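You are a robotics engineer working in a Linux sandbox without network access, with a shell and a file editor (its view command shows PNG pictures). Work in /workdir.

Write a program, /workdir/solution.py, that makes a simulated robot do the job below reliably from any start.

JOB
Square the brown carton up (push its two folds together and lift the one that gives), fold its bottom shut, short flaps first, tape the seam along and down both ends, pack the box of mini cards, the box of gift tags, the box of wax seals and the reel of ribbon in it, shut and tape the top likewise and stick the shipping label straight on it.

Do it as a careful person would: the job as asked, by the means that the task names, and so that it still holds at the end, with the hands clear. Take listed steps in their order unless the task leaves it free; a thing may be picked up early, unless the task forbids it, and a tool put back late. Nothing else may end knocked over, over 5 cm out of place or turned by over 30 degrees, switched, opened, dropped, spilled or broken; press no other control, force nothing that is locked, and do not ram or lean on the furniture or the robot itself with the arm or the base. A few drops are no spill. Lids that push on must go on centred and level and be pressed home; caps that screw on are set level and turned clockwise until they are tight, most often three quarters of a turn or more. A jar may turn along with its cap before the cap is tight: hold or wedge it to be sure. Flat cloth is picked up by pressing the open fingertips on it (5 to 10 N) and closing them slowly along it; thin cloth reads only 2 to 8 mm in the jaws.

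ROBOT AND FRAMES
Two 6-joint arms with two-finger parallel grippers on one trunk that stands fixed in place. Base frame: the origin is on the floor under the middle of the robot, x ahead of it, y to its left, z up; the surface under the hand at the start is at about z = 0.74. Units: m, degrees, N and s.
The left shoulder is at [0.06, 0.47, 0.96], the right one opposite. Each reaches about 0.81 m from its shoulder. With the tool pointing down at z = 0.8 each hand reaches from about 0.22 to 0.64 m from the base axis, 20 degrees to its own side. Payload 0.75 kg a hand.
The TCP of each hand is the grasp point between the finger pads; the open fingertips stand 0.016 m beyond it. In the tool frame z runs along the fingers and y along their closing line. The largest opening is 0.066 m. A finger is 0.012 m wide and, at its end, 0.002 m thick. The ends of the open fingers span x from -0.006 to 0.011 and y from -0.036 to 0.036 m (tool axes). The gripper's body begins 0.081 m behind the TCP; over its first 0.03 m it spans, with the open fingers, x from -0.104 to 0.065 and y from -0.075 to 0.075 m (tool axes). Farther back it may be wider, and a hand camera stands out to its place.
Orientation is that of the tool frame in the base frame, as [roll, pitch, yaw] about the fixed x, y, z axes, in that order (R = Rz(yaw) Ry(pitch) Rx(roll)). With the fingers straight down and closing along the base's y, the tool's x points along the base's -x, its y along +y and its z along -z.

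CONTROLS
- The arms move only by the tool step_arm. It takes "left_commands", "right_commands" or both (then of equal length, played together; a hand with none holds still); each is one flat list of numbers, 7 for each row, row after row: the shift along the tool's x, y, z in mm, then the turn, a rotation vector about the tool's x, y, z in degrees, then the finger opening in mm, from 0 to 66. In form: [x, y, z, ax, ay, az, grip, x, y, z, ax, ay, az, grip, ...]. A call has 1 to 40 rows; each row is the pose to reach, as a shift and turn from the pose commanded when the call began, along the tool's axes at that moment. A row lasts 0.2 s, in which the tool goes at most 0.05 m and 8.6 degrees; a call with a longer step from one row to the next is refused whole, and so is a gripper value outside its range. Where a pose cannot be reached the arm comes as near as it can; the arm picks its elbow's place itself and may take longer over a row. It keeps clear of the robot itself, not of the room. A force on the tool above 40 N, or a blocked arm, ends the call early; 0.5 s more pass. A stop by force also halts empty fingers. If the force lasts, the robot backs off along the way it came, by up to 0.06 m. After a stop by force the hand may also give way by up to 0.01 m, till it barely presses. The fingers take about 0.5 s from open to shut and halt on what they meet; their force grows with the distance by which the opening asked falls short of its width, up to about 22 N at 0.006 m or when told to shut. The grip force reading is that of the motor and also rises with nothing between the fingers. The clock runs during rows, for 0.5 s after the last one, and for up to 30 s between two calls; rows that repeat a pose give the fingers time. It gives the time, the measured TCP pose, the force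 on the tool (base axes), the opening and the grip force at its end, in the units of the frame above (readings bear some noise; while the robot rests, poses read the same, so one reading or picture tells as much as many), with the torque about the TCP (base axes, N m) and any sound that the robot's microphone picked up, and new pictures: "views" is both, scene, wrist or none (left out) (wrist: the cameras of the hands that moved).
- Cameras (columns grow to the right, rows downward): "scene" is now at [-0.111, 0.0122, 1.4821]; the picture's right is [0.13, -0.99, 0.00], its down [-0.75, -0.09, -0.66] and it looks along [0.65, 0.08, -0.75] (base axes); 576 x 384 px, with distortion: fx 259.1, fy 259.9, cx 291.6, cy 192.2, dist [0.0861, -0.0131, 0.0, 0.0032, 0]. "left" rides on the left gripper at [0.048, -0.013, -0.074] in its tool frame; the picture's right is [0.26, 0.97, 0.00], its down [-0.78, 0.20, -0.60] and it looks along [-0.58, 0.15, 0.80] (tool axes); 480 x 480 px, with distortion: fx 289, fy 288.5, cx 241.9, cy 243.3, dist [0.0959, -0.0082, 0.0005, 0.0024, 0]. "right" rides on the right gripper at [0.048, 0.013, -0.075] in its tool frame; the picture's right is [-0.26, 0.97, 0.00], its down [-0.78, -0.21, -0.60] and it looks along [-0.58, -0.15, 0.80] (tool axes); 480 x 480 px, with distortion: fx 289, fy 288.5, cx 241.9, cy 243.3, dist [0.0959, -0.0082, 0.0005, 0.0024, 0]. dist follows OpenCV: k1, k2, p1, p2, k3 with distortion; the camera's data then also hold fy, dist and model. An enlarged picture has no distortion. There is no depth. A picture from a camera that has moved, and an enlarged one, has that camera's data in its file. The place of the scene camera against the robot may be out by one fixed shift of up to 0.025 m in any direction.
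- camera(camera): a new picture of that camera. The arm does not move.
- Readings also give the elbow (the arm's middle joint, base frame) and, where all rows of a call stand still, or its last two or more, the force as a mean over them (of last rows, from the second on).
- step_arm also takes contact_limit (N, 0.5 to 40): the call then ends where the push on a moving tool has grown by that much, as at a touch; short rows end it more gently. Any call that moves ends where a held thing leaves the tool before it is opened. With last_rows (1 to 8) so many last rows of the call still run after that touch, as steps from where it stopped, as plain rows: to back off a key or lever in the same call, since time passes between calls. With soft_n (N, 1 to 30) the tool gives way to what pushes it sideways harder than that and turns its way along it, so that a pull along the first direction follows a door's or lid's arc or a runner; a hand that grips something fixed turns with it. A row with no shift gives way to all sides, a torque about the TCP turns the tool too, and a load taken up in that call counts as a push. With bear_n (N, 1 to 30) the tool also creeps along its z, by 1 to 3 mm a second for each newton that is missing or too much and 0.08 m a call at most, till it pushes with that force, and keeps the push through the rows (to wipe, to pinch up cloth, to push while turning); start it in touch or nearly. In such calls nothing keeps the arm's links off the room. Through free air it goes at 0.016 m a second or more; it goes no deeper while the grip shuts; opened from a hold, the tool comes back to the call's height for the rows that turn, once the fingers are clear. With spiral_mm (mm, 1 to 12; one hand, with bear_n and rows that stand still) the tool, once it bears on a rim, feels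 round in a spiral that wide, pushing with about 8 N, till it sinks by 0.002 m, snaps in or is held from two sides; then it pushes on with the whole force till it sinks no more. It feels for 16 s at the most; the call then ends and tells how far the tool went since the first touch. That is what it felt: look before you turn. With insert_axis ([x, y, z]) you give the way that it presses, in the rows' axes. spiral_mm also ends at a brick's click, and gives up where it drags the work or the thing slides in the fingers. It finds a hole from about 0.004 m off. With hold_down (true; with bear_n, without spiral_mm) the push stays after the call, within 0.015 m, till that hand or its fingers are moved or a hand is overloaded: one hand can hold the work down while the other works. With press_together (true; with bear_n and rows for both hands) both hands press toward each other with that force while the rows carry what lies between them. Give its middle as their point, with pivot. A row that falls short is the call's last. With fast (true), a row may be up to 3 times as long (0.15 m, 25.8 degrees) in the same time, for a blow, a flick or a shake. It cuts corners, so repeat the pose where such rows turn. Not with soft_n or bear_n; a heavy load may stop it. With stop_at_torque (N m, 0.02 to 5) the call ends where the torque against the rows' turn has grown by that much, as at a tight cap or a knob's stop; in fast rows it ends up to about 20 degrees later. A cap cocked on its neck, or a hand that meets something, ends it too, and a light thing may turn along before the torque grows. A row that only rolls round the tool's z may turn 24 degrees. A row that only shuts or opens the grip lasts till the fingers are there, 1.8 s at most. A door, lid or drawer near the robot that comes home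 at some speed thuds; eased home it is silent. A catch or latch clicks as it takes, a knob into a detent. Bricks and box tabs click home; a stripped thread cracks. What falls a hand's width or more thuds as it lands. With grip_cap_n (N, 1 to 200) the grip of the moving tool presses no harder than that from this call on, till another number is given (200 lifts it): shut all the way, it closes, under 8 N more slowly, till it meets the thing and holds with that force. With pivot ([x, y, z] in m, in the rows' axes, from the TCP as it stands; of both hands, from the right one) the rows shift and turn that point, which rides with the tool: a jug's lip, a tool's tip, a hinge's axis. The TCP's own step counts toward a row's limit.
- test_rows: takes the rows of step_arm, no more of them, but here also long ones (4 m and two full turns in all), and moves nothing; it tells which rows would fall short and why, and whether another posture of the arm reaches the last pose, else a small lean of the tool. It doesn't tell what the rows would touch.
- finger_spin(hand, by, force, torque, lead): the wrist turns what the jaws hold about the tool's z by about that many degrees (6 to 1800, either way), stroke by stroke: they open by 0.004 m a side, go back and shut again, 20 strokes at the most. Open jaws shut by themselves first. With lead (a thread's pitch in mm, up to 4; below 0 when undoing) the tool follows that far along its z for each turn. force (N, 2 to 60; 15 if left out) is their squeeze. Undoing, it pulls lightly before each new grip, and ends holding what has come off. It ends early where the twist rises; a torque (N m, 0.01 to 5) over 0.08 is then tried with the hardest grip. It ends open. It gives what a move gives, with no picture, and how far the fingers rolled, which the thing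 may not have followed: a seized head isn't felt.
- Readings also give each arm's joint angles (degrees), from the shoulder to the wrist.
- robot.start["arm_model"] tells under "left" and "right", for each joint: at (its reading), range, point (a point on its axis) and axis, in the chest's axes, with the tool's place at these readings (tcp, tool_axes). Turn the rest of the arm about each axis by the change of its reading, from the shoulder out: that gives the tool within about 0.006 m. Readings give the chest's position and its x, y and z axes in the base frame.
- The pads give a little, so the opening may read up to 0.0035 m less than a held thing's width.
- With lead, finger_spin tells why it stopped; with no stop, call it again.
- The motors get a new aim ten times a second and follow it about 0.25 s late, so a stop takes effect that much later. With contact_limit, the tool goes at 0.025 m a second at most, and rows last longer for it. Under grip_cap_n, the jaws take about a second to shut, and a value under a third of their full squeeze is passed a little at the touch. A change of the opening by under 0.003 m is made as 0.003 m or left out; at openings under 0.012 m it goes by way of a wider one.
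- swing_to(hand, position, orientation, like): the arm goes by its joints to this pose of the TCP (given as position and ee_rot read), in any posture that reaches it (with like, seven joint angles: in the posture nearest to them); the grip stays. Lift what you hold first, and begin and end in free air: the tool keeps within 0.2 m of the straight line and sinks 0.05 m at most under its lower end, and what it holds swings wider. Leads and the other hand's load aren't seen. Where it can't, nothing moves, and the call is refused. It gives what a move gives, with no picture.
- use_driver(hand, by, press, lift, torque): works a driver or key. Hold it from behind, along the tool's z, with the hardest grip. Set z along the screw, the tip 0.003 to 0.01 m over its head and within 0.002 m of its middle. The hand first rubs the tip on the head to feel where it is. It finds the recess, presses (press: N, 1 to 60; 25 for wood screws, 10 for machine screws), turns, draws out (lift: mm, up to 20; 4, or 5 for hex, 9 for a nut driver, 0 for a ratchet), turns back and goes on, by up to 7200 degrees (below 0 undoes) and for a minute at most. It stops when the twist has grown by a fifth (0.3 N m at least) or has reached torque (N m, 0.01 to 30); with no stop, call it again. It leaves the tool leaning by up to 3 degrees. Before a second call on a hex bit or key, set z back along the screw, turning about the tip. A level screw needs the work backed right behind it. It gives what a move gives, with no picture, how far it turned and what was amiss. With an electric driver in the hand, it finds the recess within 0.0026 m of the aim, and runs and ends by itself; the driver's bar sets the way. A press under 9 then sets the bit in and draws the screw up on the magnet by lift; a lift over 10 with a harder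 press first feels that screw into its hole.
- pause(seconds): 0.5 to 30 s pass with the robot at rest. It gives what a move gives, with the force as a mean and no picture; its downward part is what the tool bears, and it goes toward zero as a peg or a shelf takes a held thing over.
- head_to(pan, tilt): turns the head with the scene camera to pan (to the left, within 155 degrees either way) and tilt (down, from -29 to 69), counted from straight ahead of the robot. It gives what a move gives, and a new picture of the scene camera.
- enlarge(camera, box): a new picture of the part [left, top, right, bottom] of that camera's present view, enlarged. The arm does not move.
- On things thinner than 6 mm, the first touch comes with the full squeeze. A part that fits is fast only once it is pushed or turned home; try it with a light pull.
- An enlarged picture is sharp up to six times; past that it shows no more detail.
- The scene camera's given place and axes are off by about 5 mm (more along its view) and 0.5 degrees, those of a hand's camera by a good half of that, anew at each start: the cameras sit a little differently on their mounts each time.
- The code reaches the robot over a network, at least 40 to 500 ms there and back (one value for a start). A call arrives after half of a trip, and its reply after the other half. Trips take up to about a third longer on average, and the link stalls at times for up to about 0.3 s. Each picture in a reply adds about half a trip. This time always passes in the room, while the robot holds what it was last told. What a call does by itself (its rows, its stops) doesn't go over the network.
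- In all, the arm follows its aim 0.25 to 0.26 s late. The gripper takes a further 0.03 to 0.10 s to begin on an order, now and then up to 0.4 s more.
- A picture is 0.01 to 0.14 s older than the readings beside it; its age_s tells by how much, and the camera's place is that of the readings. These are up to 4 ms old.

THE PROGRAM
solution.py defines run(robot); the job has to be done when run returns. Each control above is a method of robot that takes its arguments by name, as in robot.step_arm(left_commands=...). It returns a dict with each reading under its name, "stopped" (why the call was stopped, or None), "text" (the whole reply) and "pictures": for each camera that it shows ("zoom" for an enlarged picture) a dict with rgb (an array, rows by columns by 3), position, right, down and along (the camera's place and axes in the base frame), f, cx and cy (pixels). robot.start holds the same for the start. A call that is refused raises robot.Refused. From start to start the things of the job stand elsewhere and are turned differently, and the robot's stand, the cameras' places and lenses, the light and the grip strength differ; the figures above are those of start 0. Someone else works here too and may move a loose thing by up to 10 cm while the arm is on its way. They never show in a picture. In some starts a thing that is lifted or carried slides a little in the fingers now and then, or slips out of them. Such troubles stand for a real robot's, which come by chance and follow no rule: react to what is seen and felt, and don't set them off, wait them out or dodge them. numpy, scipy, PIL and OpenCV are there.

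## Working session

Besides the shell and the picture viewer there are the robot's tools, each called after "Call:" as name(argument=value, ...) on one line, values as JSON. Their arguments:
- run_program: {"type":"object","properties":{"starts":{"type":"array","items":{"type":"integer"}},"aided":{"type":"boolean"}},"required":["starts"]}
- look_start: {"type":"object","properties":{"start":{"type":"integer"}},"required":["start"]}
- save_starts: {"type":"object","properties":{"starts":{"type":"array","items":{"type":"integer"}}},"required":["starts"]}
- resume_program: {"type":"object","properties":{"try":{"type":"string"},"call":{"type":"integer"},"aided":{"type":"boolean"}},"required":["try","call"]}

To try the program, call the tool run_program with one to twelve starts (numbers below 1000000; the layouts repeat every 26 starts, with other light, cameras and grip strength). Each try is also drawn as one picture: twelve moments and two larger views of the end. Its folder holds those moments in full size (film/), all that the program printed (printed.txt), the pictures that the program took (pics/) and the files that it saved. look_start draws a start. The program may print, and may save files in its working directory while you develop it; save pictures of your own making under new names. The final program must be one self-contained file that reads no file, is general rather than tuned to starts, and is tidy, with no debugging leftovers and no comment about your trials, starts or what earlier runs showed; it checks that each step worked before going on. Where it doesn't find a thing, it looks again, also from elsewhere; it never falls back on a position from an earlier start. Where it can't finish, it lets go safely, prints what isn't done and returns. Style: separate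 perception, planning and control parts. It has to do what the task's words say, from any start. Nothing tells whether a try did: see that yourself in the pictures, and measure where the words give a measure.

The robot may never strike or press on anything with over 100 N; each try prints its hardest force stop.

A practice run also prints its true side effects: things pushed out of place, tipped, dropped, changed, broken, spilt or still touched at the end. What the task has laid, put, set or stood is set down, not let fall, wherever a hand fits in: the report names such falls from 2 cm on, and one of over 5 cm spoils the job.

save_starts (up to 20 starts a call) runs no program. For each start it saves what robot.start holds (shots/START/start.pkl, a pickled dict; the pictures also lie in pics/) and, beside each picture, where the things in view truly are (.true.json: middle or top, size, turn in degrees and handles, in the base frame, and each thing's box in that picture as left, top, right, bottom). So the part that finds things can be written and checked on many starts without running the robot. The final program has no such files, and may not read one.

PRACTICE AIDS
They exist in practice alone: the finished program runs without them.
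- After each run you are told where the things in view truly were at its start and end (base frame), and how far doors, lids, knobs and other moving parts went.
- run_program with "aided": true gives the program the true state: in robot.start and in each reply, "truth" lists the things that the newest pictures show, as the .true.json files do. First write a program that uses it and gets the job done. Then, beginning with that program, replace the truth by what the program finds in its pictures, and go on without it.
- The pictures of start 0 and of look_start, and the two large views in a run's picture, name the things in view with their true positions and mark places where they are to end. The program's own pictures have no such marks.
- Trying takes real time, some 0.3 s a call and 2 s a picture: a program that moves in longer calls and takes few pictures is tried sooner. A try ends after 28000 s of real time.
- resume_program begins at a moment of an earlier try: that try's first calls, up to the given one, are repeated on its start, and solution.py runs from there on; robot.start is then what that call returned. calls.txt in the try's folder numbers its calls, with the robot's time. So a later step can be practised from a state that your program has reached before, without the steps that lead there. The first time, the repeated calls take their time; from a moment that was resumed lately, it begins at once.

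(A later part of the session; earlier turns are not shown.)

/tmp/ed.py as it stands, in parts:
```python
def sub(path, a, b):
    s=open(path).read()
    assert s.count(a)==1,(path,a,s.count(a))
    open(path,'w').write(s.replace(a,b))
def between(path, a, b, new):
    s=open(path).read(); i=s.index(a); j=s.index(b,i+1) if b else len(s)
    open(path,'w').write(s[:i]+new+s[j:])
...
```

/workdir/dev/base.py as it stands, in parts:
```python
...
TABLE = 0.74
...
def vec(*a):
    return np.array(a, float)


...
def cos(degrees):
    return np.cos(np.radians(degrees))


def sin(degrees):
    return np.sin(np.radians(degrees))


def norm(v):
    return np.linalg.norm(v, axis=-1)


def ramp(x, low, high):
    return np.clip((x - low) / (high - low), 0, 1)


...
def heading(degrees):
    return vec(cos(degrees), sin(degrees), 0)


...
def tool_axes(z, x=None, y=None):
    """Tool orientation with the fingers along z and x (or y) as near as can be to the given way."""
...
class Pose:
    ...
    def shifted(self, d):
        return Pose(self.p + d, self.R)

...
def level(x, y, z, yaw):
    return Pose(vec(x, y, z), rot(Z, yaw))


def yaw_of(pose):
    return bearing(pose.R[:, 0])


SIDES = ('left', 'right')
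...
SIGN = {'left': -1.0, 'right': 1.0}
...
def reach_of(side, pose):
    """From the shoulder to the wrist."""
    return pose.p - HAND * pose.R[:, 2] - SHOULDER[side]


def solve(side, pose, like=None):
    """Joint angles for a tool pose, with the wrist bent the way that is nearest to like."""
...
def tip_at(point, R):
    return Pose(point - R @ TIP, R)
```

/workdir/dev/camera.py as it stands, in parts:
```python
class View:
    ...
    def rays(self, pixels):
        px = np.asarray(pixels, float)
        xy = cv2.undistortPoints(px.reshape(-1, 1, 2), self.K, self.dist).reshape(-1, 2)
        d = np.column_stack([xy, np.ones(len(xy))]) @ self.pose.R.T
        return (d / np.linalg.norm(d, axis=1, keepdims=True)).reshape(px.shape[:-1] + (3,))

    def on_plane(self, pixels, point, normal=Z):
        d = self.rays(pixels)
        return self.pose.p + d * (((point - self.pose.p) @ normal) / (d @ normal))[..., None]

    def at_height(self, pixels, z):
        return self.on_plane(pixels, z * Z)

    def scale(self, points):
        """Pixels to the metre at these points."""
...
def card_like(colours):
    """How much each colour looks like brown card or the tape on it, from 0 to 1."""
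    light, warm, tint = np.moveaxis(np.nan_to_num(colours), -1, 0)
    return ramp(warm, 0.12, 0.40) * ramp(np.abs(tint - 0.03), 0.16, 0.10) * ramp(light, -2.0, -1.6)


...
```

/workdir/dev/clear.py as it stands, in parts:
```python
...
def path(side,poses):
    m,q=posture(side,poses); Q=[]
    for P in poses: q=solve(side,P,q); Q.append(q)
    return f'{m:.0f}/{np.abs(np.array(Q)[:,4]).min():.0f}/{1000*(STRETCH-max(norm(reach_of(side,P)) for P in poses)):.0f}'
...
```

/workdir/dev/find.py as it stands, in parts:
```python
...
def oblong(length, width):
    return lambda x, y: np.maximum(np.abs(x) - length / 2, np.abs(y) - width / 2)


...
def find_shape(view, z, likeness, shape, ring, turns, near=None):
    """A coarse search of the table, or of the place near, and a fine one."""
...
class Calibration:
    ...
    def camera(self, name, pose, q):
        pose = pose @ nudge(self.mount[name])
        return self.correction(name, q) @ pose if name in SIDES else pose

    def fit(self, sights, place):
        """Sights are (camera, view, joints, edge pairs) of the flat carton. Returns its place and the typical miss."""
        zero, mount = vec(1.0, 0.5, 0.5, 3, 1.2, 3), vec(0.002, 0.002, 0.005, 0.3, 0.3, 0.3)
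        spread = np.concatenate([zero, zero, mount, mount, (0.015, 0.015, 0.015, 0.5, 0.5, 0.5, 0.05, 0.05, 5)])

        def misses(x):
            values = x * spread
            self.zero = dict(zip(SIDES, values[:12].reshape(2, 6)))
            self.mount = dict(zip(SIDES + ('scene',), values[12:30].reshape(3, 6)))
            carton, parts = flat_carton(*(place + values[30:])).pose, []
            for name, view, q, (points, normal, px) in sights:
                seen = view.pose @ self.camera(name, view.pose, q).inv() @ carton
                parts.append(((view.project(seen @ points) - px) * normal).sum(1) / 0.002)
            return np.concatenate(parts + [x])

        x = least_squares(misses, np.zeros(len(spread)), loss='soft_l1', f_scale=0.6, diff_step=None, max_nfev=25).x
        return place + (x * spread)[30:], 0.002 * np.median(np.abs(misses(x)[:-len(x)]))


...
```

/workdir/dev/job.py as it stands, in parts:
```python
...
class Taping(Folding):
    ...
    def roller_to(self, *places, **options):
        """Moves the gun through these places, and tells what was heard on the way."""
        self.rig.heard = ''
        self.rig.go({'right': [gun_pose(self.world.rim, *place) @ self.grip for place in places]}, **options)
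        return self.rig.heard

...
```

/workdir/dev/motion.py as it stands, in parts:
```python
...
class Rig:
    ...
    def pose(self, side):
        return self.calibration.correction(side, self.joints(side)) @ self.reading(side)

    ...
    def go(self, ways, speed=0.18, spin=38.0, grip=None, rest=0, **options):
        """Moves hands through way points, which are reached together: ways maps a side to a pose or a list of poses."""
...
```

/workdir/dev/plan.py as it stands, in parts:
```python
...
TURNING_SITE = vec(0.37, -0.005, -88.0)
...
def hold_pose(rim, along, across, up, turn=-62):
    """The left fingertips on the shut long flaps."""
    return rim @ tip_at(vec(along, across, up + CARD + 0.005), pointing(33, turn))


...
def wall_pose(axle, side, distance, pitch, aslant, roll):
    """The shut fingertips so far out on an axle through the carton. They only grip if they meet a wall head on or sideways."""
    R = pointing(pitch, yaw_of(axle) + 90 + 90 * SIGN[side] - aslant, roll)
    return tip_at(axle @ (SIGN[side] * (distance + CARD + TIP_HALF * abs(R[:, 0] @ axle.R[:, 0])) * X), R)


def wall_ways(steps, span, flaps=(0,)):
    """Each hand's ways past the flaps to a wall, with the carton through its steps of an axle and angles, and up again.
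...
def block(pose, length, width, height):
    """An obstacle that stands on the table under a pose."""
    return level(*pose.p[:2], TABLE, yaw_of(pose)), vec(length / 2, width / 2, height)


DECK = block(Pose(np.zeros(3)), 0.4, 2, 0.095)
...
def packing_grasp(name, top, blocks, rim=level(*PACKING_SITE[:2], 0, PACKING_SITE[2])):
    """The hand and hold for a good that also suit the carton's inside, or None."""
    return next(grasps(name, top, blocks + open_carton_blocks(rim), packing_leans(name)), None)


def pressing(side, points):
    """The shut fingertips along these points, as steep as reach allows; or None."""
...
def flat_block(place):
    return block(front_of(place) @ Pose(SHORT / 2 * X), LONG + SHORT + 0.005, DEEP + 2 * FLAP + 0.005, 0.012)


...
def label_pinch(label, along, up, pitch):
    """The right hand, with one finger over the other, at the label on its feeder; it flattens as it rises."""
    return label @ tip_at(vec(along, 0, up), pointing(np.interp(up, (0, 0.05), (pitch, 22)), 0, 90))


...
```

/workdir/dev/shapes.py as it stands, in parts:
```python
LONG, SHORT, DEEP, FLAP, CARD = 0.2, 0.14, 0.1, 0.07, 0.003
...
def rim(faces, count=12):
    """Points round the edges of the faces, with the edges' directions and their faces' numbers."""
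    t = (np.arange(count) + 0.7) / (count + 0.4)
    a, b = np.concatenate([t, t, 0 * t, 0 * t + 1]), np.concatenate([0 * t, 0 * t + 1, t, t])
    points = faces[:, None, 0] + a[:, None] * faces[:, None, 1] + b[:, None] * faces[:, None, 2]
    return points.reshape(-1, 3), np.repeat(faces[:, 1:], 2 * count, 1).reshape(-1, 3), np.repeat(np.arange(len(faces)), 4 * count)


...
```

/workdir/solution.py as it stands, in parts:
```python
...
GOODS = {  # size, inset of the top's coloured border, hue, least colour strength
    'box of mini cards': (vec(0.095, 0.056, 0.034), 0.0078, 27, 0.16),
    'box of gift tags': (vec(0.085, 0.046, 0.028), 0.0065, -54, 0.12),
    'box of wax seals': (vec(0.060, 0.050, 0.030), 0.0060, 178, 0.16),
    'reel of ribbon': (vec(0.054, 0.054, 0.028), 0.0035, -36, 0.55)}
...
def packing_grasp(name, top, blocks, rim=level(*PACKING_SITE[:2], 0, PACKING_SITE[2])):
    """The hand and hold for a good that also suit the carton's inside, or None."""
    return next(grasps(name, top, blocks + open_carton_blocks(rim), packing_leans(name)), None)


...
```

```bash
cd /workdir && sed -n 76,80p dev/find.py; echo ...; sed -n 250,256p dev/find.py; echo ...; sed -n 19,23p dev/world.py; echo ...; sed -n 109,113p dev/world.py; echo ...; for r in 98,102 166,171 183,187 336,350 380,386 405,408 415,418; do sed -n ${r}p dev/plan.py; echo ...; done; for r in 120,124 463,465 472,474 603,607; do sed -n ${r}p dev/job.py; echo ...; done; grep -n "packing_grasp" dev/*.py; sed -n 283,301p dev/plan.py
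```

```text
def find_stuck_label(view, rim):
    """The score and the pose of the label on top of the shut carton."""
    return find_shape(view, rim.p[2] + CARD, lambda c: -card_like(c), oblong(0.1, 0.06), 0.004, yaw_of(rim) + np.arange(-24, 25, 4.0), rim.p)

...
        return card[mask > 0].sum()

    x = np.array(start, float)
    for shift, turn, count in ((0.13, 45, 11), (0.02, 10, 5)):
        x = max((x + np.r_[step, np.zeros(len(x) - 3)] for step in itertools.product(*[np.linspace(-d, d, count) for d in (shift, shift, turn)])), key=cover)
    return x

...
    def fit_carton(self, build, starts, spread, favour=0.0):
        """The numbers of the carton that build makes, fitted from the best of the starts; another than the first has to be better by favour.

        With the hands out of the way, a carton that is not where it should be is looked for round about."""
        free = all(map(self.rig.is_parked, SIDES))
...
            view = self.eyes.close_up(vec(0.45, y, TABLE), 0.28) if missing else None
            found.update({name: max(found[name], find_good(view, name), key=lambda f: f[0]) for name in missing})
        spots = [np.clip(top.p, (0.5, -0.2, TABLE), (0.6, 0.25, TABLE)) for name, top in self.goods.items() if top and found[name][0] < 0.55]
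        for spot in spots + [vec(0.54, 0.08, TABLE), vec(0.54, -0.06, TABLE), vec(0.35, 0.2, TABLE)]:
            side, missing = 'left' if spot[1] > 0 else 'right', [name for name in found if found[name][0] < 0.55]
...
def pliers_pose(rim, side, up):
    """The open jaws over a short wall and its flap."""
    options = [rim @ tip_at(vec(SIGN[side] * (LONG / 2 - 0.008), -0.012 * way, up - CARD), tool_axes(vec(0, -way * sin(3), -cos(3)), x=way * Y))
               for way in (1, -1)]
    return min(options, key=lambda pose: abs(solve(side, pose)[5]))
...
    wide, ways = 0.04 - 0.06 * sin(min(*flaps, 0)), {}
    for s in SIDES:
        come, leave = ([wall_pose(axle, s, span / 2 + gap, *angles).shifted(up * Z) for gap, up in ((wide, 0.12), (wide - 0.01, 0.04), (0.016, 0))]
                       for axle, *angles in (steps[s][0], steps[s][-1]))
        ways[s] = come, [wall_pose(axle, s, span / 2 - 0.012, *angles) for axle, *angles in steps[s]], leave[::-1]
    return ways if all(slack(s, *come[1:], *way) > 0 for s, (come, way, _) in ways.items()) else None
...
def turning_over(rim):
    """The hands' ways that roll the carton from upside down to upright."""
    steps = [(0.093, -90), *((0.155, roll) for roll in range(-90, 91, 15)), (0.105, 90), (0.084, 90)]
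    return wall_ways({s: [(level(*rim.p[:2], TABLE + height, yaw_of(rim)), 10, 0, roll * SIGN[s]) for height, roll in steps] for s in SIDES}, LONG)

...
    def carry(self, wanted):
        """A hand, its hold and its pose for setting the good down on a wanted place; or None."""
        spots = []
        for x, y, turn in itertools.product(np.arange(0.25, 0.61, 0.015), np.arange(-0.3, 0.5, 0.015), range(-90, 90, 30)) if self.holds else ():
            spot = level(x, y, self.top.p[2], turn)
            if self.bare(self.foot(spot)).min() > 0.008 and self.outside(spot):
                near = gaps(self.foot(spot), self.blocks).min()
                spots += [(0.5 * ramp(near, 0.035, 0.012) + norm(spot.p[:2] - (0.28, 0.42)), spot)] * int(near > 0.012)
        for _, spot in sorted(spots, key=lambda spot: spot[0])[:400]:
            ends = [(side, hold, spot.turned(Z, turn) @ grasp(*hold)) for side, hold in self.holds[:24] for turn in (0, 180)]
            end = next(((side, hold, pose) for side, hold, pose in ends if norm(reach_of(side, pose)) < 0.58 and abs(solve(side, pose)[5]) < 110
                        and clearance(pose, self.blocks) > 0.005 and at_ease(side, pose)), None)
            if end and wanted(spot):
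                return end
        return None
...
def working_room(way):
    """What has to be clear of goods to slide the flat carton along a way, square it at its end, and turn it over on the site."""
    front = front_of(way[-1])
    return [flat_block(place) for place in way] + [block(front @ Pose(-0.125 * X), 0.06, 0.25, 0.1),
                                                   block(front @ Pose(-0.14 * X), 0.08, 0.11, 0.1), block(front @ Pose(vec(-0.18, -0.01, 0)), 0.16, 0.06, 0.1),
                                                   block(level(*TURNING_SITE[:2], 0, 0), 0.22, 0.24, 0.1),
                                                   block(level(0.36, 0.215, 0, 0), 0.06, 0.05, 0.1)]
...
            moved = [name for name, foot in feet.items() if gaps(foot, room).min() < margin]
            effort = 0.0 if stay else 0.4 + 2 * norm(move[:2]) + abs(move[2]) / 200 + 3 * norm(bulge)
            options.append((effort + 20 * tight + sum(0.6 + 3 * ramp(goods[name].p[1], 0.1, 0) for name in moved) + 0.15 * off @ off, way, moved))
    if not options:
...
    way = [place for place in way if abs(place[2] - way[0][2]) < 55]
    middle = (way[0][2] + way[-1][2]) / 2
    return {s: pressing(s, [vec(*place[:2], TABLE + 0.0115) - SIGN[s] * 0.1 * heading(90 + place[2] - middle) for place in way]) for s in SIDES}

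...
            way, in_way = plan_squaring(place, world.goods, world.tools)
            print(f'#{self.rig.n} flat', f3(place), '->', f3(way[-1]), in_way)  #D
            awkward = [name for name, top in world.goods.items() if name not in stuck and not packing_grasp(name, top, [DECK] + world.tools)]
            for name in sorted(in_way, key=lambda name: -world.goods[name].p[1]) + awkward:
                if self.shift(name, [flat_block(place)], working_room(way)):
...
        rig, rim = self.rig, self.world.rim
        rig.go({'left': [hold_pose(rim, 0.045, 0, 0.02), hold_pose(rim, 0.03, 0.06, 0.03, -70), hold_pose(rim, 0, 0.055, 0.02, -75)]}, speed=0.08)
        rig.go({'left': hold_pose(rim, 0, 0.055, -0.03, -75)}, speed=0.05)
...
        self.roller_to((0.104, -0.008), (0.104, 0.016), speed=0.03)
        self.roller_to((0.11, 0.018, 20), (0.118, 0.018, 45), (0.128, 0.014, 70, 0, turn), (0.126, -0.002, 70, 0, turn), speed=0.04, spin=20)
        self.rig.settle('right', within=0.003)
...
        rig, rim, label = self.rig, self.world.rim, self.world.see_label()
        pitch = label_pitch(label, self.world.see_gun())
        high, before, *out = (label_pinch(label, *step, pitch) for step in ((-0.12, 0.12), (-0.08, 0.012), (-0.075, 0.01), (-0.13, 0.04), (-0.15, 0.13)))
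        way = [out[-1].toward(label_pose(rim, 0.05, 0.12), t) for t in np.linspace(0, 1, 7)]
        print('pitch', pitch, slack('right', high, before, *way, label_pose(rim, 0.03, 0)))  #D
...
dev/job.py:122:            awkward = [name for name, top in world.goods.items() if name not in stuck and not packing_grasp(name, top, [DECK] + world.tools)]
dev/job.py:556:            choice = packing_grasp(name, world.goods[name], world.obstacles(name), world.rim)
dev/plan.py:302:def packing_grasp(name, top, blocks, rim=level(*PACKING_SITE[:2], 0, PACKING_SITE[2])):
dev/plan.py:331:        return self.outside(top) and packing_grasp(self.name, top, [b for b in self.blocks if b[1][2] > 0.02]) is not None
dev/tidy_test.py:22:        hard=[n for n in goods if n not in moved and n not in left and not packing_grasp(n,goods[n],tools+[DECK])]; r=None
dev/tidy_test.py:40:            r=packing_grasp(n,goods[n],blocks)


def packing_leans(name):
    return range(-10, PACKING[name][4] + 14, 6)


def packing_pose(rim, name, side, lean):
    """The hand that sets a good, which it holds with this lean, down in the carton."""
    along, across, floor, slant, tilt = PACKING[name]
    size, options = GOODS[name][0], []
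    for way in [np.sign(across)] if across else (1, -1):
        hand = Pose(np.zeros(3), rot(Y, -slant) @ pointing(90 - np.clip(lean - 5, 2, tilt), 90 * way))
        good = hand @ grasp(0, lean).inv()
        corners = good @ (np.array(list(itertools.product((-0.5, 0.5), (-0.5, 0.5), (-1, 0)))) * size)
        middle = corners.mean(0)
        options.append(rim @ hand.shifted(vec(along - middle[0], across - middle[1], floor - DEEP - CARD - corners[:, 2].min())))
    return max(options, key=lambda pose: slack(side, pose))
```

```bash
cd /workdir && sed -n 262,283p dev/plan.py; python3 - <<'E'
import sys; sys.path.insert(0,'dev')
from ed import *
C='/workdir/dev/camera.py'
sub(C,'''    def on_plane(self, pixels, point, normal=Z):
        d = self.rays(pixels)
        return self.pose.p + d * (((point - self.pose.p) @ normal) / (d @ normal))[..., None]

    def at_height(self, pixels, z):
        return self.on_plane(pixels, z * Z)

''','')
sub(F,", diff_step=None","")
sub(F,'''    return find_shape(view, rim.p[2] + CARD, lambda c: -card_like(c), oblong(0.1, 0.06), 0.004, yaw_of(rim) + np.arange(-24, 25, 4.0), rim.p)''',
'''    turns = yaw_of(rim) + np.arange(-24, 25, 4.0)
    return find_shape(view, rim.p[2] + CARD, lambda c: -card_like(c), oblong(0.1, 0.06), 0.004, turns, rim.p)''')
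sub(F,'''        x = max((x + np.r_[step, np.zeros(len(x) - 3)] for step in itertools.product(*[np.linspace(-d, d, count) for d in (shift, shift, turn)])), key=cover)''',
'''        steps = itertools.product(*[np.linspace(-d, d, count) for d in (shift, shift, turn)])
        x = max((x + np.r_[step, np.zeros(len(x) - 3)] for step in steps), key=cover)''')
sub(W,'''"""The numbers of the carton that build makes, fitted from the best of the starts; another than the first has to be better by favour.

        With the hands out of the way, a carton that is not where it should be is looked for round about."""''',
'''"""The numbers of the carton that build makes, fitted from the best of the starts.

        Another start than the first has to be better by favour. With the hands out of the way, a carton that is not
        where it should be is looked for round about."""''')
sub(W,'''(0.6, 0.25, TABLE)) for name, top in self.goods.items() if top and found[name][0] < 0.55]''','''(0.6, 0.25, TABLE))
                 for name, top in self.goods.items() if top and found[name][0] < 0.55]''')
sub(P,'''    options = [rim @ tip_at(vec(SIGN[side] * (LONG / 2 - 0.008), -0.012 * way, up - CARD), tool_axes(vec(0, -way * sin(3), -cos(3)), x=way * Y))
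               for way in (1, -1)]''','''    along = SIGN[side] * (LONG / 2 - 0.008)
    options = [rim @ tip_at(vec(along, -0.012 * way, up - CARD), tool_axes(vec(0, -way * sin(3), -cos(3)), x=way * Y))
               for way in (1, -1)]''')
sub(P,'''    for s in SIDES:
        come, leave = ([wall_pose(axle, s, span / 2 + gap, *angles).shifted(up * Z) for gap, up in ((wide, 0.12), (wide - 0.01, 0.04), (0.016, 0))]
''','''    approach = (wide, 0.12), (wide - 0.01, 0.04), (0.016, 0)
    for s in SIDES:
        come, leave = ([wall_pose(axle, s, span / 2 + gap, *angles).shifted(up * Z) for gap, up in approach]
''')
sub(P,'''    return wall_ways({s: [(level(*rim.p[:2], TABLE + height, yaw_of(rim)), 10, 0, roll * SIGN[s]) for height, roll in steps] for s in SIDES}, LONG)''',
'''    axles = [(level(*rim.p[:2], TABLE + height, yaw_of(rim)), roll) for height, roll in steps]
    return wall_ways({s: [(axle, 10, 0, roll * SIGN[s]) for axle, roll in axles] for s in SIDES}, LONG)''')
sub(P,'''        spots = []
        for x, y, turn in itertools.product(np.arange(0.25, 0.61, 0.015), np.arange(-0.3, 0.5, 0.015), range(-90, 90, 30)) if self.holds else ():
''','''        if not self.holds:
            return None
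        spots = []
        for x, y, turn in itertools.product(np.arange(0.25, 0.61, 0.015), np.arange(-0.3, 0.5, 0.015), range(-90, 90, 30)):
''')
sub(P,'''            end = next(((side, hold, pose) for side, hold, pose in ends if norm(reach_of(side, pose)) < 0.58 and abs(solve(side, pose)[5]) < 110
''','''            end = next(((side, hold, pose) for side, hold, pose in ends
                        if norm(reach_of(side, pose)) < 0.58 and abs(solve(side, pose)[5]) < 110
''')
between(P,'''    return [flat_block(place) for place in way] + [block(front''','''0.06, 0.05, 0.1)]''','''    return [*map(flat_block, way),
            block(front @ Pose(-0.125 * X), 0.06, 0.25, 0.1),
            block(front @ Pose(-0.14 * X), 0.08, 0.11, 0.1),
            block(front @ Pose(vec(-0.18, -0.01, 0)), 0.16, 0.06, 0.1),
            block(level(*TURNING_SITE[:2], 0, 0), 0.22, 0.24, 0.1),
            block(level(0.36, 0.215, 0, 0), ''')
sub(P,'''            options.append((effort + 20 * tight + sum(0.6 + 3 * ramp(goods[name].p[1], 0.1, 0) for name in moved) + 0.15 * off @ off, way, moved))''',
'''            clearing = sum(0.6 + 3 * ramp(goods[name].p[1], 0.1, 0) for name in moved)
            options.append((effort + 20 * tight + clearing + 0.15 * off @ off, way, moved))''')
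sub(P,'''    return {s: pressing(s, [vec(*place[:2], TABLE + 0.0115) - SIGN[s] * 0.1 * heading(90 + place[2] - middle) for place in way]) for s in SIDES}''',
'''    return {s: pressing(s, [vec(*place[:2], TABLE + 0.0115) - SIGN[s] * 0.1 * heading(90 + place[2] - middle) for place in way])
            for s in SIDES}''')
sub(J,'''            awkward = [name for name, top in world.goods.items() if name not in stuck and not packing_grasp(name, top, [DECK] + world.tools)]''',
'''            awkward = [name for name, top in world.goods.items()
                       if name not in stuck and not packing_grasp(name, top, [DECK] + world.tools)]''')
sub(J,'''        rig.go({'left': [hold_pose(rim, 0.045, 0, 0.02), hold_pose(rim, 0.03, 0.06, 0.03, -70), hold_pose(rim, 0, 0.055, 0.02, -75)]}, speed=0.08)''',
'''        over = [hold_pose(rim, 0.045, 0, 0.02), hold_pose(rim, 0.03, 0.06, 0.03, -70), hold_pose(rim, 0, 0.055, 0.02, -75)]
        rig.go({'left': over}, speed=0.08)''')
sub(J,'''        self.roller_to((0.11, 0.018, 20), (0.118, 0.018, 45), (0.128, 0.014, 70, 0, turn), (0.126, -0.002, 70, 0, turn), speed=0.04, spin=20)''',
'''        self.roller_to((0.11, 0.018, 20), (0.118, 0.018, 45), (0.128, 0.014, 70, 0, turn), (0.126, -0.002, 70, 0, turn),
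                       speed=0.04, spin=20)''')
sub(J,'''        high, before, *out = (label_pinch(label, *step, pitch) for step in ((-0.12, 0.12), (-0.08, 0.012), (-0.075, 0.01), (-0.13, 0.04), (-0.15, 0.13)))''',
'''        steps = (-0.12, 0.12), (-0.08, 0.012), (-0.075, 0.01), (-0.13, 0.04), (-0.15, 0.13)
        high, before, *out = (label_pinch(label, *step, pitch) for step in steps)''')
E
cat dev/ed.py; grep -n -A9 "def working_room" dev/plan.py
```

```text
def grasps(name, top, blocks, leans):
    """The hands and holds that can take a good, the easiest first."""
    options = []
    for side, turn, lean, cant in itertools.product(SIDES, range(0, 360, 30 if name == REEL else 180), leans, (0, -9, 9)):
        pose = top @ grasp(turn, lean, cant)
        spare = STRETCH - max(norm(reach_of(side, backed(pose, back))) for back in (0, 0.07))
        room = min(clearance(backed(pose, back), blocks) for back in (0, 0.04)) if spare > 0.012 else 0
        if room > 0.005:
            cost = abs(lean - 2) / 10 + abs(cant) / 4 + 3 * ramp(spare, 0.04, 0.012) + 3 * ramp(room, 0.02, 0.005)
            options.append((cost + abs(solve(side, pose)[5]) / 200, side, (turn, lean, cant)))
    return ((side, hold) for _, side, hold in sorted(options) if at_ease(side, top @ grasp(*hold)))


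def at_ease(side, pose):
    return comfort(side, backed(pose, 0.07), pose) > 12


PACKING = dict(zip(GOODS, (  # place along and across the seam, height of what it lies on, the hand's lean along the seam and its most tilt
    (-0.024, 0, 0.006, 0, 2), (0.0395, 0, 0.005, 10, 2), (-0.002, 0.032, 0.039, 5, 20), (-0.002, -0.033, 0.039, 5, 20))))

def sub(path, a, b):
    s=open(path).read()
    assert s.count(a)==1,(path,a,s.count(a))
    open(path,'w').write(s.replace(a,b))
def between(path, a, b, new):
    s=open(path).read(); i=s.index(a); j=s.index(b,i+1) if b else len(s)
    open(path,'w').write(s[:i]+new+s[j:])
J='/workdir/dev/job.py'; P='/workdir/dev/plan.py'; W='/workdir/dev/world.py'; B='/workdir/dev/base.py'; F='/workdir/dev/find.py'; M='/workdir/dev/motion.py'; D='/workdir/dev/dbg.py'
386:def working_room(way):
387-    """What has to be clear of goods to slide the flat carton along a way, square it at its end, and turn it over on the site."""
388-    front = front_of(way[-1])
389-    return [*map(flat_block, way),
390-            block(front @ Pose(-0.125 * X), 0.06, 0.25, 0.1),
391-            block(front @ Pose(-0.14 * X), 0.08, 0.11, 0.1),
392-            block(front @ Pose(vec(-0.18, -0.01, 0)), 0.16, 0.06, 0.1),
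393-            block(level(*TURNING_SITE[:2], 0, 0), 0.22, 0.24, 0.1),
394-            block(level(0.36, 0.215, 0, 0), 0.06, 0.05, 0.1)]
395-
```

```bash
cd /workdir && python3 - <<'E'
import sys; sys.path.insert(0,'dev')
from ed import *
sub(P,'"""The hand and hold for a good that also suit the carton\'s inside, or None."""','"""The easiest hand and hold for packing a good, clear of the open carton; or None."""')
sub(P,'''PACKING = dict(zip(GOODS, (  # place along and across the seam, height of what it lies on, the hand's lean along the seam and its most tilt
''','''# A good's place along and across the seam, the height of what it lies on, the hand's lean along the seam and its most tilt
PACKING = dict(zip(GOODS, (
''')
E
python3 dev/final.py; grep -n "#" solution.py | grep -v "^[0-9]*:# ---" | head -80
```

```text
undefined []
unused []
2110 lines; 0 over 140; 22 over 130
17:# Geometry
209:# Perception
389:GOODS = {  # size, inset of the top's coloured border, hue, least colour strength
807:# Planning
1093:# A good's place along and across the seam, the height of what it lies on, the hand's lean along the seam and its most tilt
1274:# Control
```

Call:
run_program(starts=[104,105,106,107,108,109,110,111,112,113,114,115])

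```text
start 104: the program ran to its end; ended at 1547 s after 807 calls; force stops 0; side effects: none; picture: runs/102_start104/film.png
truly, at the start (base frame, m): box of mini cards middle [0.415, 0.158, 0.757], turned 94.0 degrees; brown carton inside top [0.279, -0.056, 0.813], turned -62.0 degrees; box of gift tags middle [0.316, 0.251, 0.754], turned 62.0 degrees; box of wax seals middle [0.575, 0.158, 0.755], turned -81.0 degrees; reel of ribbon middle [0.528, -0.03, 0.754], turned -16.0 degrees; shipping label middle [0.63, -0.294, 0.815], turned -82.0 degrees; brown carton left top flap middle [0.377, 0.03, 0.747], turned to 0.0 degrees (shut 90.0, open 0.0); brown carton front top flap middle [0.394, 0.004, 0.741], turned to 0.0 degrees (shut 90.0, open 0.0); brown carton left wall middle [0.305, -0.008, 0.747], turned to 2.0 degrees (shut 90.0, open 0.0); brown carton back bottom flap middle [0.308, -0.199, 0.75], turned to 0.0 degrees (shut 90.0, open 0.0); brown carton back wall middle [0.383, -0.159, 0.75], turned to 178.0 degrees (shut 90.0, open 0.0); brown carton left bottom flap middle [0.232, -0.047, 0.747], turned to 0.0 degrees (shut 90.0, open 0.0); brown carton front bottom flap middle [0.243, -0.075, 0.741], turned to 0.0 degrees (shut 90.0, open 0.0); brown carton back top flap middle [0.459, -0.12, 0.75], turned to 0.0 degrees (shut 90.0, open 0.0); pack of tissue paper middle [0.485, 0.4, 0.748], turned 2.0 degrees; carton leaflet middle [0.742, 0.028, 0.873], turned -91.0 degrees
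truly, at the end (base frame, m): brown carton middle [0.401, 0.044, 0.791], turned -51.0 degrees; box of mini cards middle [0.331, 0.017, 0.763], turned 38.0 degrees; brown carton inside top [0.345, -0.001, 0.747], turned -51.0 degrees; box of gift tags middle [0.29, 0.325, 0.754], turned 61.0 degrees; box of wax seals middle [0.575, 0.158, 0.755], turned -81.0 degrees; reel of ribbon middle [0.54, 0.084, 0.754], turned -13.0 degrees; shipping label middle [0.63, -0.294, 0.815], turned -82.0 degrees; brown carton left top flap middle [0.268, 0.096, 0.868], turned to -33.2 degrees (shut 90.0, open 0.0); blue tape gun middle [0.459, -0.473, 0.769], turned 10.0 degrees; pack of tissue paper middle [0.485, 0.4, 0.748], turned 2.0 degrees; brown carton back top flap middle [0.265, -0.059, 0.864], turned to -49.8 degrees (shut 90.0, open 0.0); brown carton right top flap middle [0.419, -0.093, 0.868], turned to -32.6 degrees (shut 90.0, open 0.0)
truly, parts that move: brown carton left top flap turns from 90 (shut) to 0 (open) degrees: 0 at the start, -69 to 0 on the way, -33.2 at the end; brown carton front top flap turns from 90 (shut) to 0 (open) degrees: 0 at the start, -111.1 to 3.2 on the way, -57.4 at the end; brown carton left wall turns from 90 (shut) to 0 (open) degrees: 2 at the start, 2 to 135 on the way, 91.7 at the end; brown carton back bottom flap turns from 90 (shut) to 0 (open) degrees: 0 at the start, -9.3 to 90.5 on the way, 90.2 at the end; brown carton back wall turns from 90 (shut) to 0 (open) degrees: 178 at the start, 45 to 178 on the way, 88.3 at the end; brown carton left bottom flap turns from 90 (shut) to 0 (open) degrees: 0 at the start, 0 to 163.9 on the way, 90 at the end; brown carton front bottom flap turns from 90 (shut) to 0 (open) degrees: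 0 at the start, 0 to 90.7 on the way, 90.3 at the end; brown carton back top flap turns from 90 (shut) to 0 (open) degrees: 0 at the start, -96.6 to 2.2 on the way, -49.8 at the end
Trying again, as an arm was stopped: stopped in row 7 (left hand): the held thing left the tool.
Trying again, as the box of gift tags could not be taken.
Trying again, as the box of gift tags could not be taken.
Trying again, as the box of gift tags could not be taken.
Stopped (the box of gift tags could not be taken). Not done: packing, folding the short top flaps, shutting and taping the top, labelling.

start 105: the program ran to its end; ended at 1184 s after 652 calls; force stops 4, the hardest at 40 N; side effects: none; picture: runs/102_start105/film.png
truly, at the start (base frame, m): brown carton middle [0.387, -0.173, 0.741], turned -99.0 degrees; box of mini cards middle [0.333, 0.106, 0.757], turned -104.0 degrees; brown carton inside top [0.343, -0.166, 0.813], turned -99.0 degrees; box of gift tags middle [0.486, 0.184, 0.754], turned 73.0 degrees; box of wax seals middle [0.543, 0.058, 0.755], turned 40.0 degrees; reel of ribbon middle [0.389, 0.003, 0.754], turned 98.0 degrees; shipping label middle [0.75, -0.328, 0.815], turned -80.0 degrees; brown carton left wall middle [0.391, -0.143, 0.747], turned to 2.0 degrees (shut 90.0, open 0.0); brown carton back wall middle [0.366, -0.311, 0.75], turned to 178.0 degrees (shut 90.0, open 0.0); brown carton left bottom flap middle [0.31, -0.131, 0.747], turned to 0.0 degrees (shut 90.0, open 0.0); brown carton front bottom flap middle [0.302, -0.16, 0.741], turned to 0.0 degrees (shut 90.0, open 0.0); brown carton back bottom flap middle [0.281, -0.298, 0.75], turned to 0.0 degrees (shut 90.0, open 0.0); brown carton left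 top flap middle [0.472, -0.156, 0.747], turned to 0.0 degrees (shut 90.0, open 0.0); brown carton front top flap middle [0.471, -0.186, 0.741], turned to 0.0 degrees (shut 90.0, open 0.0); brown carton back top flap middle [0.45, -0.324, 0.75], turned to 0.0 degrees (shut 90.0, open 0.0); blue tape gun middle [0.433, -0.503, 0.769], turned 9.0 degrees
truly, at the end (base frame, m): brown carton middle [0.416, 0.004, 0.791], turned -56.0 degrees; box of gift tags middle [0.377, -0.074, 0.76], turned -145.0 degrees; box of wax seals middle [0.38, -0.021, 0.792], turned 35.0 degrees; reel of ribbon middle [0.333, -0.067, 0.791], turned 78.0 degrees; shipping label middle [0.75, -0.328, 0.815], turned -80.0 degrees; blue tape gun middle [0.431, -0.508, 0.769], turned 10.0 degrees; brown carton back top flap middle [0.304, -0.079, 0.877], turned to 6.6 degrees (shut 90.0, open 0.0); brown carton right top flap middle [0.394, -0.094, 0.838], turned to 89.7 degrees (shut 90.0, open 0.0)
truly, parts that move: brown carton left wall turns from 90 (shut) to 0 (open) degrees: 2 at the start, 2 to 135 on the way, 87.3 at the end; brown carton back wall turns from 90 (shut) to 0 (open) degrees: 178 at the start, 45 to 178 on the way, 92.7 at the end; brown carton left bottom flap turns from 90 (shut) to 0 (open) degrees: 0 at the start, 0 to 163.4 on the way, 89.7 at the end; brown carton front bottom flap turns from 90 (shut) to 0 (open) degrees: 0 at the start, 0 to 90.5 on the way, 89.9 at the end; brown carton back bottom flap turns from 90 (shut) to 0 (open) degrees: 0 at the start, -8 to 90.4 on the way, 89.9 at the end; brown carton left top flap turns from 90 (shut) to 0 (open) degrees: 0 at the start, -63.5 to 144.9 on the way, 82.1 at the end; brown carton front top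 flap turns from 90 (shut) to 0 (open) degrees: 0 at the start, -105.5 to 3.2 on the way, -13.8 at the end; brown carton back top flap turns from 90 (shut) to 0 (open) degrees: 0 at the start, -109.2 to 42 on the way, 6.6 at the end
Trying again, as the flat carton does not lie still.
Trying again, as an arm was stopped: stopped in row 20 (right hand): the force on the tool passed its limit at 40 N (the readings are from after the stop).
Trying again, as an arm was stopped: stopped in row 17 (right hand): the force on the tool passed its limit at 40 N (the readings are from after the stop).
Trying again, as an arm was stopped: stopped in row 17 (right hand): the force on the tool passed its limit at 40 N (the readings are from after the stop).
Stopped (an arm was stopped: stopped in row 17 (right hand): the force on the tool passed its limit at 40 N (the readings are from after the stop)). Not done: shutting and taping the top, labelling.

start 106: the program ran to its end; ended at 1274 s after 681 calls; force stops 0; side effects: none; picture: runs/102_start106/film.png
truly, at the start (base frame, m): brown carton middle [0.431, -0.012, 0.741], turned -78.0 degrees; box of mini cards middle [0.506, 0.183, 0.757], turned 76.0 degrees; brown carton inside top [0.387, -0.021, 0.813], turned -78.0 degrees; box of gift tags middle [0.63, 0.075, 0.754], turned 83.0 degrees; box of wax seals middle [0.334, 0.332, 0.755], turned 154.0 degrees; reel of ribbon middle [0.564, 0.314, 0.754], turned -2.0 degrees; shipping label middle [0.729, -0.285, 0.815], turned -64.0 degrees; brown carton left bottom flap middle [0.344, 0.0, 0.747], turned to 0.0 degrees (shut 90.0, open 0.0); brown carton front bottom flap middle [0.347, -0.03, 0.741], turned to 0.0 degrees (shut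 90.0, open 0.0); brown carton back bottom flap middle [0.377, -0.167, 0.75], turned to 0.0 degrees (shut 90.0, open 0.0); brown carton left wall middle [0.424, 0.018, 0.747], turned to 2.0 degrees (shut 90.0, open 0.0); brown carton back wall middle [0.461, -0.148, 0.75], turned to 178.0 degrees (shut 90.0, open 0.0); brown carton left top flap middle [0.504, 0.035, 0.747], turned to 0.0 degrees (shut 90.0, open 0.0); brown carton front top flap middle [0.514, 0.007, 0.741], turned to 0.0 degrees (shut 90.0, open 0.0); brown carton back top flap middle [0.544, -0.13, 0.75], turned to 0.0 degrees (shut 90.0, open 0.0); pack of tissue paper middle [0.535, 0.45, 0.748], turned 2.0 degrees
truly, at the end (base frame, m): brown carton middle [0.429, -0.006, 0.791], turned -49.0 degrees; reel of ribbon middle [0.355, -0.085, 0.791], turned -111.0 degrees; shipping label middle [0.35, -0.075, 0.843], turned 42.0 degrees; blue tape gun middle [0.463, -0.332, 0.769], turned 15.0 degrees; brown carton back top flap middle [0.352, -0.081, 0.841], turned to 90.1 degrees (shut 90.0, open 0.0); brown carton right top flap middle [0.419, -0.107, 0.838], turned to 90.2 degrees (shut 90.0, open 0.0); brown carton back wall middle [0.325, -0.105, 0.791], turned to 92.8 degrees (shut 90.0, open 0.0); pack of tissue paper middle [0.535, 0.45, 0.748], turned 2.0 degrees
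truly, parts that move: brown carton left bottom flap turns from 90 (shut) to 0 (open) degrees: 0 at the start, 0 to 160.2 on the way, 89.7 at the end; brown carton front bottom flap turns from 90 (shut) to 0 (open) degrees: 0 at the start, 0 to 90.4 on the way, 90 at the end; brown carton back bottom flap turns from 90 (shut) to 0 (open) degrees: 0 at the start, -8.3 to 90.4 on the way, 90 at the end; brown carton left wall turns from 90 (shut) to 0 (open) degrees: 2 at the start, 2 to 135 on the way, 87.2 at the end; brown carton back wall turns from 90 (shut) to 0 (open) degrees: 178 at the start, 45 to 178 on the way, 92.8 at the end; brown carton left top flap turns from 90 (shut) to 0 (open) degrees: 0 at the start, -69.3 to 158.5 on the way, 91.9 at the end; brown carton front top flap turns from 90 (shut) to 0 (open) degrees: 0 at the start, -108 to 90.4 on the way, 90.3 at the end; brown carton back top flap turns from 90 (shut) to 0 (open) degrees: 0 at the start, -110.2 to 90.4 on the way, 90.1 at the end
Trying again, as the fold does not rise.
Trying again, as the fold does not rise.
Trying again, as the fold does not rise.
The carton is packed, taped and labelled.

start 107: the program ran to its end; ended at 1183 s after 645 calls; force stops 0; side effects: none; picture: runs/102_start107/film.png
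truly, at the start (base frame, m): brown carton middle [0.387, -0.062, 0.741], turned -58.0 degrees; box of mini cards middle [0.629, -0.114, 0.757], turned -98.0 degrees; brown carton inside top [0.349, -0.086, 0.813], turned -58.0 degrees; box of gift tags middle [0.316, 0.131, 0.754], turned -94.0 degrees; box of wax seals middle [0.459, 0.201, 0.755], turned -14.0 degrees; reel of ribbon middle [0.507, 0.106, 0.754], turned 3.0 degrees; shipping label middle [0.685, -0.349, 0.815], turned -103.0 degrees; brown carton back bottom flap middle [0.389, -0.226, 0.75], turned to 0.0 degrees (shut 90.0, open 0.0); brown carton back wall middle [0.462, -0.181, 0.75], turned to 178.0 degrees (shut 90.0, open 0.0); brown carton front bottom flap middle [0.315, -0.108, 0.741], turned to 0.0 degrees (shut 90.0, open 0.0); brown carton left bottom flap middle [0.302, -0.08, 0.747], turned to 0.0 degrees (shut 90.0, open 0.0); brown carton left wall middle [0.371, -0.037, 0.747], turned to 2.0 degrees (shut 90.0, open 0.0); brown carton back top flap middle [0.534, -0.135, 0.75], turned to 0.0 degrees (shut 90.0, open 0.0); brown carton left top flap middle [0.44, 0.007, 0.747], turned to 0.0 degrees (shut 90.0, open 0.0); brown carton front top flap middle [0.459, -0.017, 0.741], turned to 0.0 degrees (shut 90.0, open 0.0); pack of tissue paper middle [0.535, 0.35, 0.748], turned 2.0 degrees
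truly, at the end (base frame, m): brown carton middle [0.424, -0.008, 0.791], turned -48.0 degrees; reel of ribbon middle [0.354, -0.079, 0.791], turned 162.0 degrees; shipping label middle [0.347, -0.08, 0.843], turned 43.0 degrees; brown carton back top flap middle [0.343, -0.08, 0.841], turned to 90.3 degrees (shut 90.0, open 0.0); brown carton right top flap middle [0.415, -0.105, 0.837], turned to 91.9 degrees (shut 90.0, open 0.0); blue tape gun middle [0.508, -0.524, 0.769], turned 0.0 degrees; brown carton back wall middle [0.317, -0.104, 0.791], turned to 89.9 degrees (shut 90.0, open 0.0)
truly, parts that move: brown carton back bottom flap turns from 90 (shut) to 0 (open) degrees: 0 at the start, -10.1 to 90.8 on the way, 90.3 at the end; brown carton back wall turns from 90 (shut) to 0 (open) degrees: 178 at the start, 45 to 178 on the way, 89.9 at the end; brown carton front bottom flap turns from 90 (shut) to 0 (open) degrees: 0 at the start, 0 to 90.9 on the way, 90.1 at the end; brown carton left bottom flap turns from 90 (shut) to 0 (open) degrees: 0 at the start, 0 to 160.2 on the way, 89.8 at the end; brown carton left wall turns from 90 (shut) to 0 (open) degrees: 2 at the start, 2 to 135 on the way, 90.1 at the end; brown carton back top flap turns from 90 (shut) to 0 (open) degrees: 0 at the start, -104.5 to 90.6 on the way, 90.3 at the end; brown carton left top flap turns from 90 (shut) to 0 (open) degrees: 0 at the start, -64.9 to 159.9 on the way, 91.8 at the end; brown carton front top flap turns from 90 (shut) to 0 (open) degrees: 0 at the start, -106.1 to 90.5 on the way, 90.5 at the end
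The carton is packed, taped and labelled.

start 108: the program ran to its end; ended at 1285 s after 642 calls; force stops 0; side effects: none; picture: runs/102_start108/film.png
truly, at the start (base frame, m): brown carton middle [0.36, -0.062, 0.741], turned -78.0 degrees; box of mini cards middle [0.35, 0.123, 0.757], turned -110.0 degrees; brown carton inside top [0.317, -0.072, 0.813], turned -78.0 degrees; box of gift tags middle [0.534, 0.011, 0.754], turned -109.0 degrees; box of wax seals middle [0.41, 0.258, 0.755], turned -22.0 degrees; reel of ribbon middle [0.468, 0.152, 0.754], turned 36.0 degrees; shipping label middle [0.605, -0.26, 0.815], turned -87.0 degrees; brown carton back wall middle [0.39, -0.199, 0.75], turned to 178.0 degrees (shut 90.0, open 0.0); brown carton back bottom flap middle [0.307, -0.217, 0.75], turned to 0.0 degrees (shut 90.0, open 0.0); brown carton front bottom flap middle [0.277, -0.081, 0.741], turned to 0.0 degrees (shut 90.0, open 0.0); brown carton left wall middle [0.354, -0.033, 0.747], turned to 2.0 degrees (shut 90.0, open 0.0); brown carton left bottom flap middle [0.273, -0.051, 0.747], turned to 0.0 degrees (shut 90.0, open 0.0); brown carton back top flap middle [0.474, -0.18, 0.75], turned to 0.0 degrees (shut 90.0, open 0.0); brown carton front top flap middle [0.443, -0.044, 0.741], turned to 0.0 degrees (shut 90.0, open 0.0); brown carton left top flap middle [0.434, -0.015, 0.747], turned to 0.0 degrees (shut 90.0, open 0.0); label feeder middle [0.638, -0.258, 0.777], turned -87.0 degrees
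truly, at the end (base frame, m): brown carton middle [0.418, -0.017, 0.791], turned -50.0 degrees; reel of ribbon middle [0.348, -0.088, 0.791], turned 15.0 degrees; shipping label middle [0.34, -0.087, 0.843], turned 42.0 degrees; brown carton back top flap middle [0.339, -0.09, 0.841], turned to 90.0 degrees (shut 90.0, open 0.0); brown carton right top flap middle [0.407, -0.116, 0.838], turned to 90.0 degrees (shut 90.0, open 0.0); blue tape gun middle [0.513, -0.469, 0.769], turned 3.0 degrees; brown carton back wall middle [0.311, -0.113, 0.791], turned to 91.7 degrees (shut 90.0, open 0.0); pack of tissue paper middle [0.536, 0.401, 0.748], turned 2.0 degrees; brown carton right wall middle [0.43, -0.142, 0.791], turned to 88.3 degrees (shut 90.0, open 0.0)
truly, parts that move: brown carton back wall turns from 90 (shut) to 0 (open) degrees: 178 at the start, 45 to 178 on the way, 91.7 at the end; brown carton back bottom flap turns from 90 (shut) to 0 (open) degrees: 0 at the start, -9 to 90.4 on the way, 90.1 at the end; brown carton front bottom flap turns from 90 (shut) to 0 (open) degrees: 0 at the start, 0 to 90.4 on the way, 90 at the end; brown carton left wall turns from 90 (shut) to 0 (open) degrees: 2 at the start, 2 to 135 on the way, 88.3 at the end; brown carton left bottom flap turns from 90 (shut) to 0 (open) degrees: 0 at the start, 0 to 156 on the way, 89.7 at the end; brown carton back top flap turns from 90 (shut) to 0 (open) degrees: 0 at the start, -105.4 to 90.4 on the way, 90 at the end; brown carton front top flap turns from 90 (shut) to 0 (open) degrees: 0 at the start, -109.2 to 90.4 on the way, 90.3 at the end; brown carton left top flap turns from 90 (shut) to 0 (open) degrees: 0 at the start, -65.7 to 144.6 on the way, 90 at the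 end
The carton is packed, taped and labelled.

start 109: the program ran to its end; ended at 1109 s after 617 calls; force stops 0; side effects: none; picture: runs/102_start109/film.png
truly, at the start (base frame, m): brown carton middle [0.365, -0.058, 0.741], turned -94.0 degrees; box of mini cards middle [0.387, 0.143, 0.757], turned -2.0 degrees; brown carton inside top [0.32, -0.055, 0.813], turned -94.0 degrees; box of gift tags middle [0.351, 0.258, 0.754], turned 112.0 degrees; box of wax seals middle [0.589, 0.007, 0.755], turned -1.0 degrees; reel of ribbon middle [0.568, 0.216, 0.754], turned 12.0 degrees; shipping label middle [0.636, -0.348, 0.815], turned -68.0 degrees; brown carton back wall middle [0.356, -0.198, 0.75], turned to 178.0 degrees (shut 90.0, open 0.0); brown carton back bottom flap middle [0.271, -0.192, 0.75], turned to 0.0 degrees (shut 90.0, open 0.0); brown carton front bottom flap middle [0.28, -0.052, 0.741], turned to 0.0 degrees (shut 90.0, open 0.0); brown carton left wall middle [0.367, -0.028, 0.747], turned to 2.0 degrees (shut 90.0, open 0.0); brown carton left bottom flap middle [0.285, -0.023, 0.747], turned to 0.0 degrees (shut 90.0, open 0.0); brown carton back top flap middle [0.441, -0.203, 0.75], turned to 0.0 degrees (shut 90.0, open 0.0); brown carton front top flap middle [0.45, -0.063, 0.741], turned to 0.0 degrees (shut 90.0, open 0.0); brown carton left top flap middle [0.449, -0.033, 0.747], turned to 0.0 degrees (shut 90.0, open 0.0); blue tape gun middle [0.411, -0.404, 0.769], turned 1.0 degrees
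truly, at the end (base frame, m): brown carton middle [0.433, -0.025, 0.791], turned -48.0 degrees; reel of ribbon middle [0.361, -0.105, 0.791], turned -96.0 degrees; shipping label middle [0.351, -0.096, 0.843], turned 43.0 degrees; blue tape gun middle [0.402, -0.407, 0.769], turned 3.0 degrees; pack of tissue paper middle [0.485, 0.4, 0.748], turned 2.0 degrees; brown carton back top flap middle [0.358, -0.101, 0.841], turned to 90.1 degrees (shut 90.0, open 0.0); brown carton right top flap middle [0.425, -0.125, 0.837], turned to 91.3 degrees (shut 90.0, open 0.0); brown carton back wall middle [0.331, -0.125, 0.791], turned to 92.8 degrees (shut 90.0, open 0.0)
truly, parts that move: brown carton back wall turns from 90 (shut) to 0 (open) degrees: 178 at the start, 45 to 178 on the way, 92.8 at the end; brown carton back bottom flap turns from 90 (shut) to 0 (open) degrees: 0 at the start, -9.2 to 90.4 on the way, 90 at the end; brown carton front bottom flap turns from 90 (shut) to 0 (open) degrees: 0 at the start, 0 to 90.4 on the way, 90 at the end; brown carton left wall turns from 90 (shut) to 0 (open) degrees: 2 at the start, 2 to 135 on the way, 87.2 at the end; brown carton left bottom flap turns from 90 (shut) to 0 (open) degrees: 0 at the start, 0 to 161.1 on the way, 89.7 at the end; brown carton back top flap turns from 90 (shut) to 0 (open) degrees: 0 at the start, -109.5 to 90.4 on the way, 90.1 at the end; brown carton front top flap turns from 90 (shut) to 0 (open) degrees: 0 at the start, -105.1 to 90.4 on the way, 90.3 at the end; brown carton left top flap turns from 90 (shut) to 0 (open) degrees: 0 at the start, -64.6 to 159.8 on the way, 90.7 at the end
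The carton is packed, taped and labelled.

start 110: the program ran to its end; ended at 1362 s after 685 calls; force stops 0; side effects: none; picture: runs/102_start110/film.png
truly, at the start (base frame, m): box of mini cards middle [0.584, 0.299, 0.757], turned -97.0 degrees; brown carton inside top [0.421, -0.024, 0.813], turned 100.0 degrees; box of gift tags middle [0.339, 0.308, 0.754], turned 127.0 degrees; box of wax seals middle [0.468, 0.273, 0.755], turned -109.0 degrees; reel of ribbon middle [0.545, 0.146, 0.754], turned 1.0 degrees; shipping label middle [0.499, -0.265, 0.815], turned -79.0 degrees; brown carton back wall middle [0.352, 0.106, 0.75], turned to 178.0 degrees (shut 90.0, open 0.0); brown carton back bottom flap middle [0.436, 0.121, 0.75], turned to 0.0 degrees (shut 90.0, open 0.0); brown carton back top flap middle [0.268, 0.091, 0.75], turned to 0.0 degrees (shut 90.0, open 0.0); brown carton left top flap middle [0.301, -0.076, 0.747], turned to 0.0 degrees (shut 90.0, open 0.0); brown carton front top flap middle [0.293, -0.047, 0.741], turned to 0.0 degrees (shut 90.0, open 0.0); brown carton left wall middle [0.382, -0.062, 0.747], turned to 2.0 degrees (shut 90.0, open 0.0); brown carton front bottom flap middle [0.461, -0.017, 0.741], turned to 0.0 degrees (shut 90.0, open 0.0); brown carton left bottom flap middle [0.463, -0.047, 0.747], turned to 0.0 degrees (shut 90.0, open 0.0); pack of tissue paper middle [0.485, 0.45, 0.748], turned 2.0 degrees; label feeder middle [0.531, -0.258, 0.777], turned -79.0 degrees
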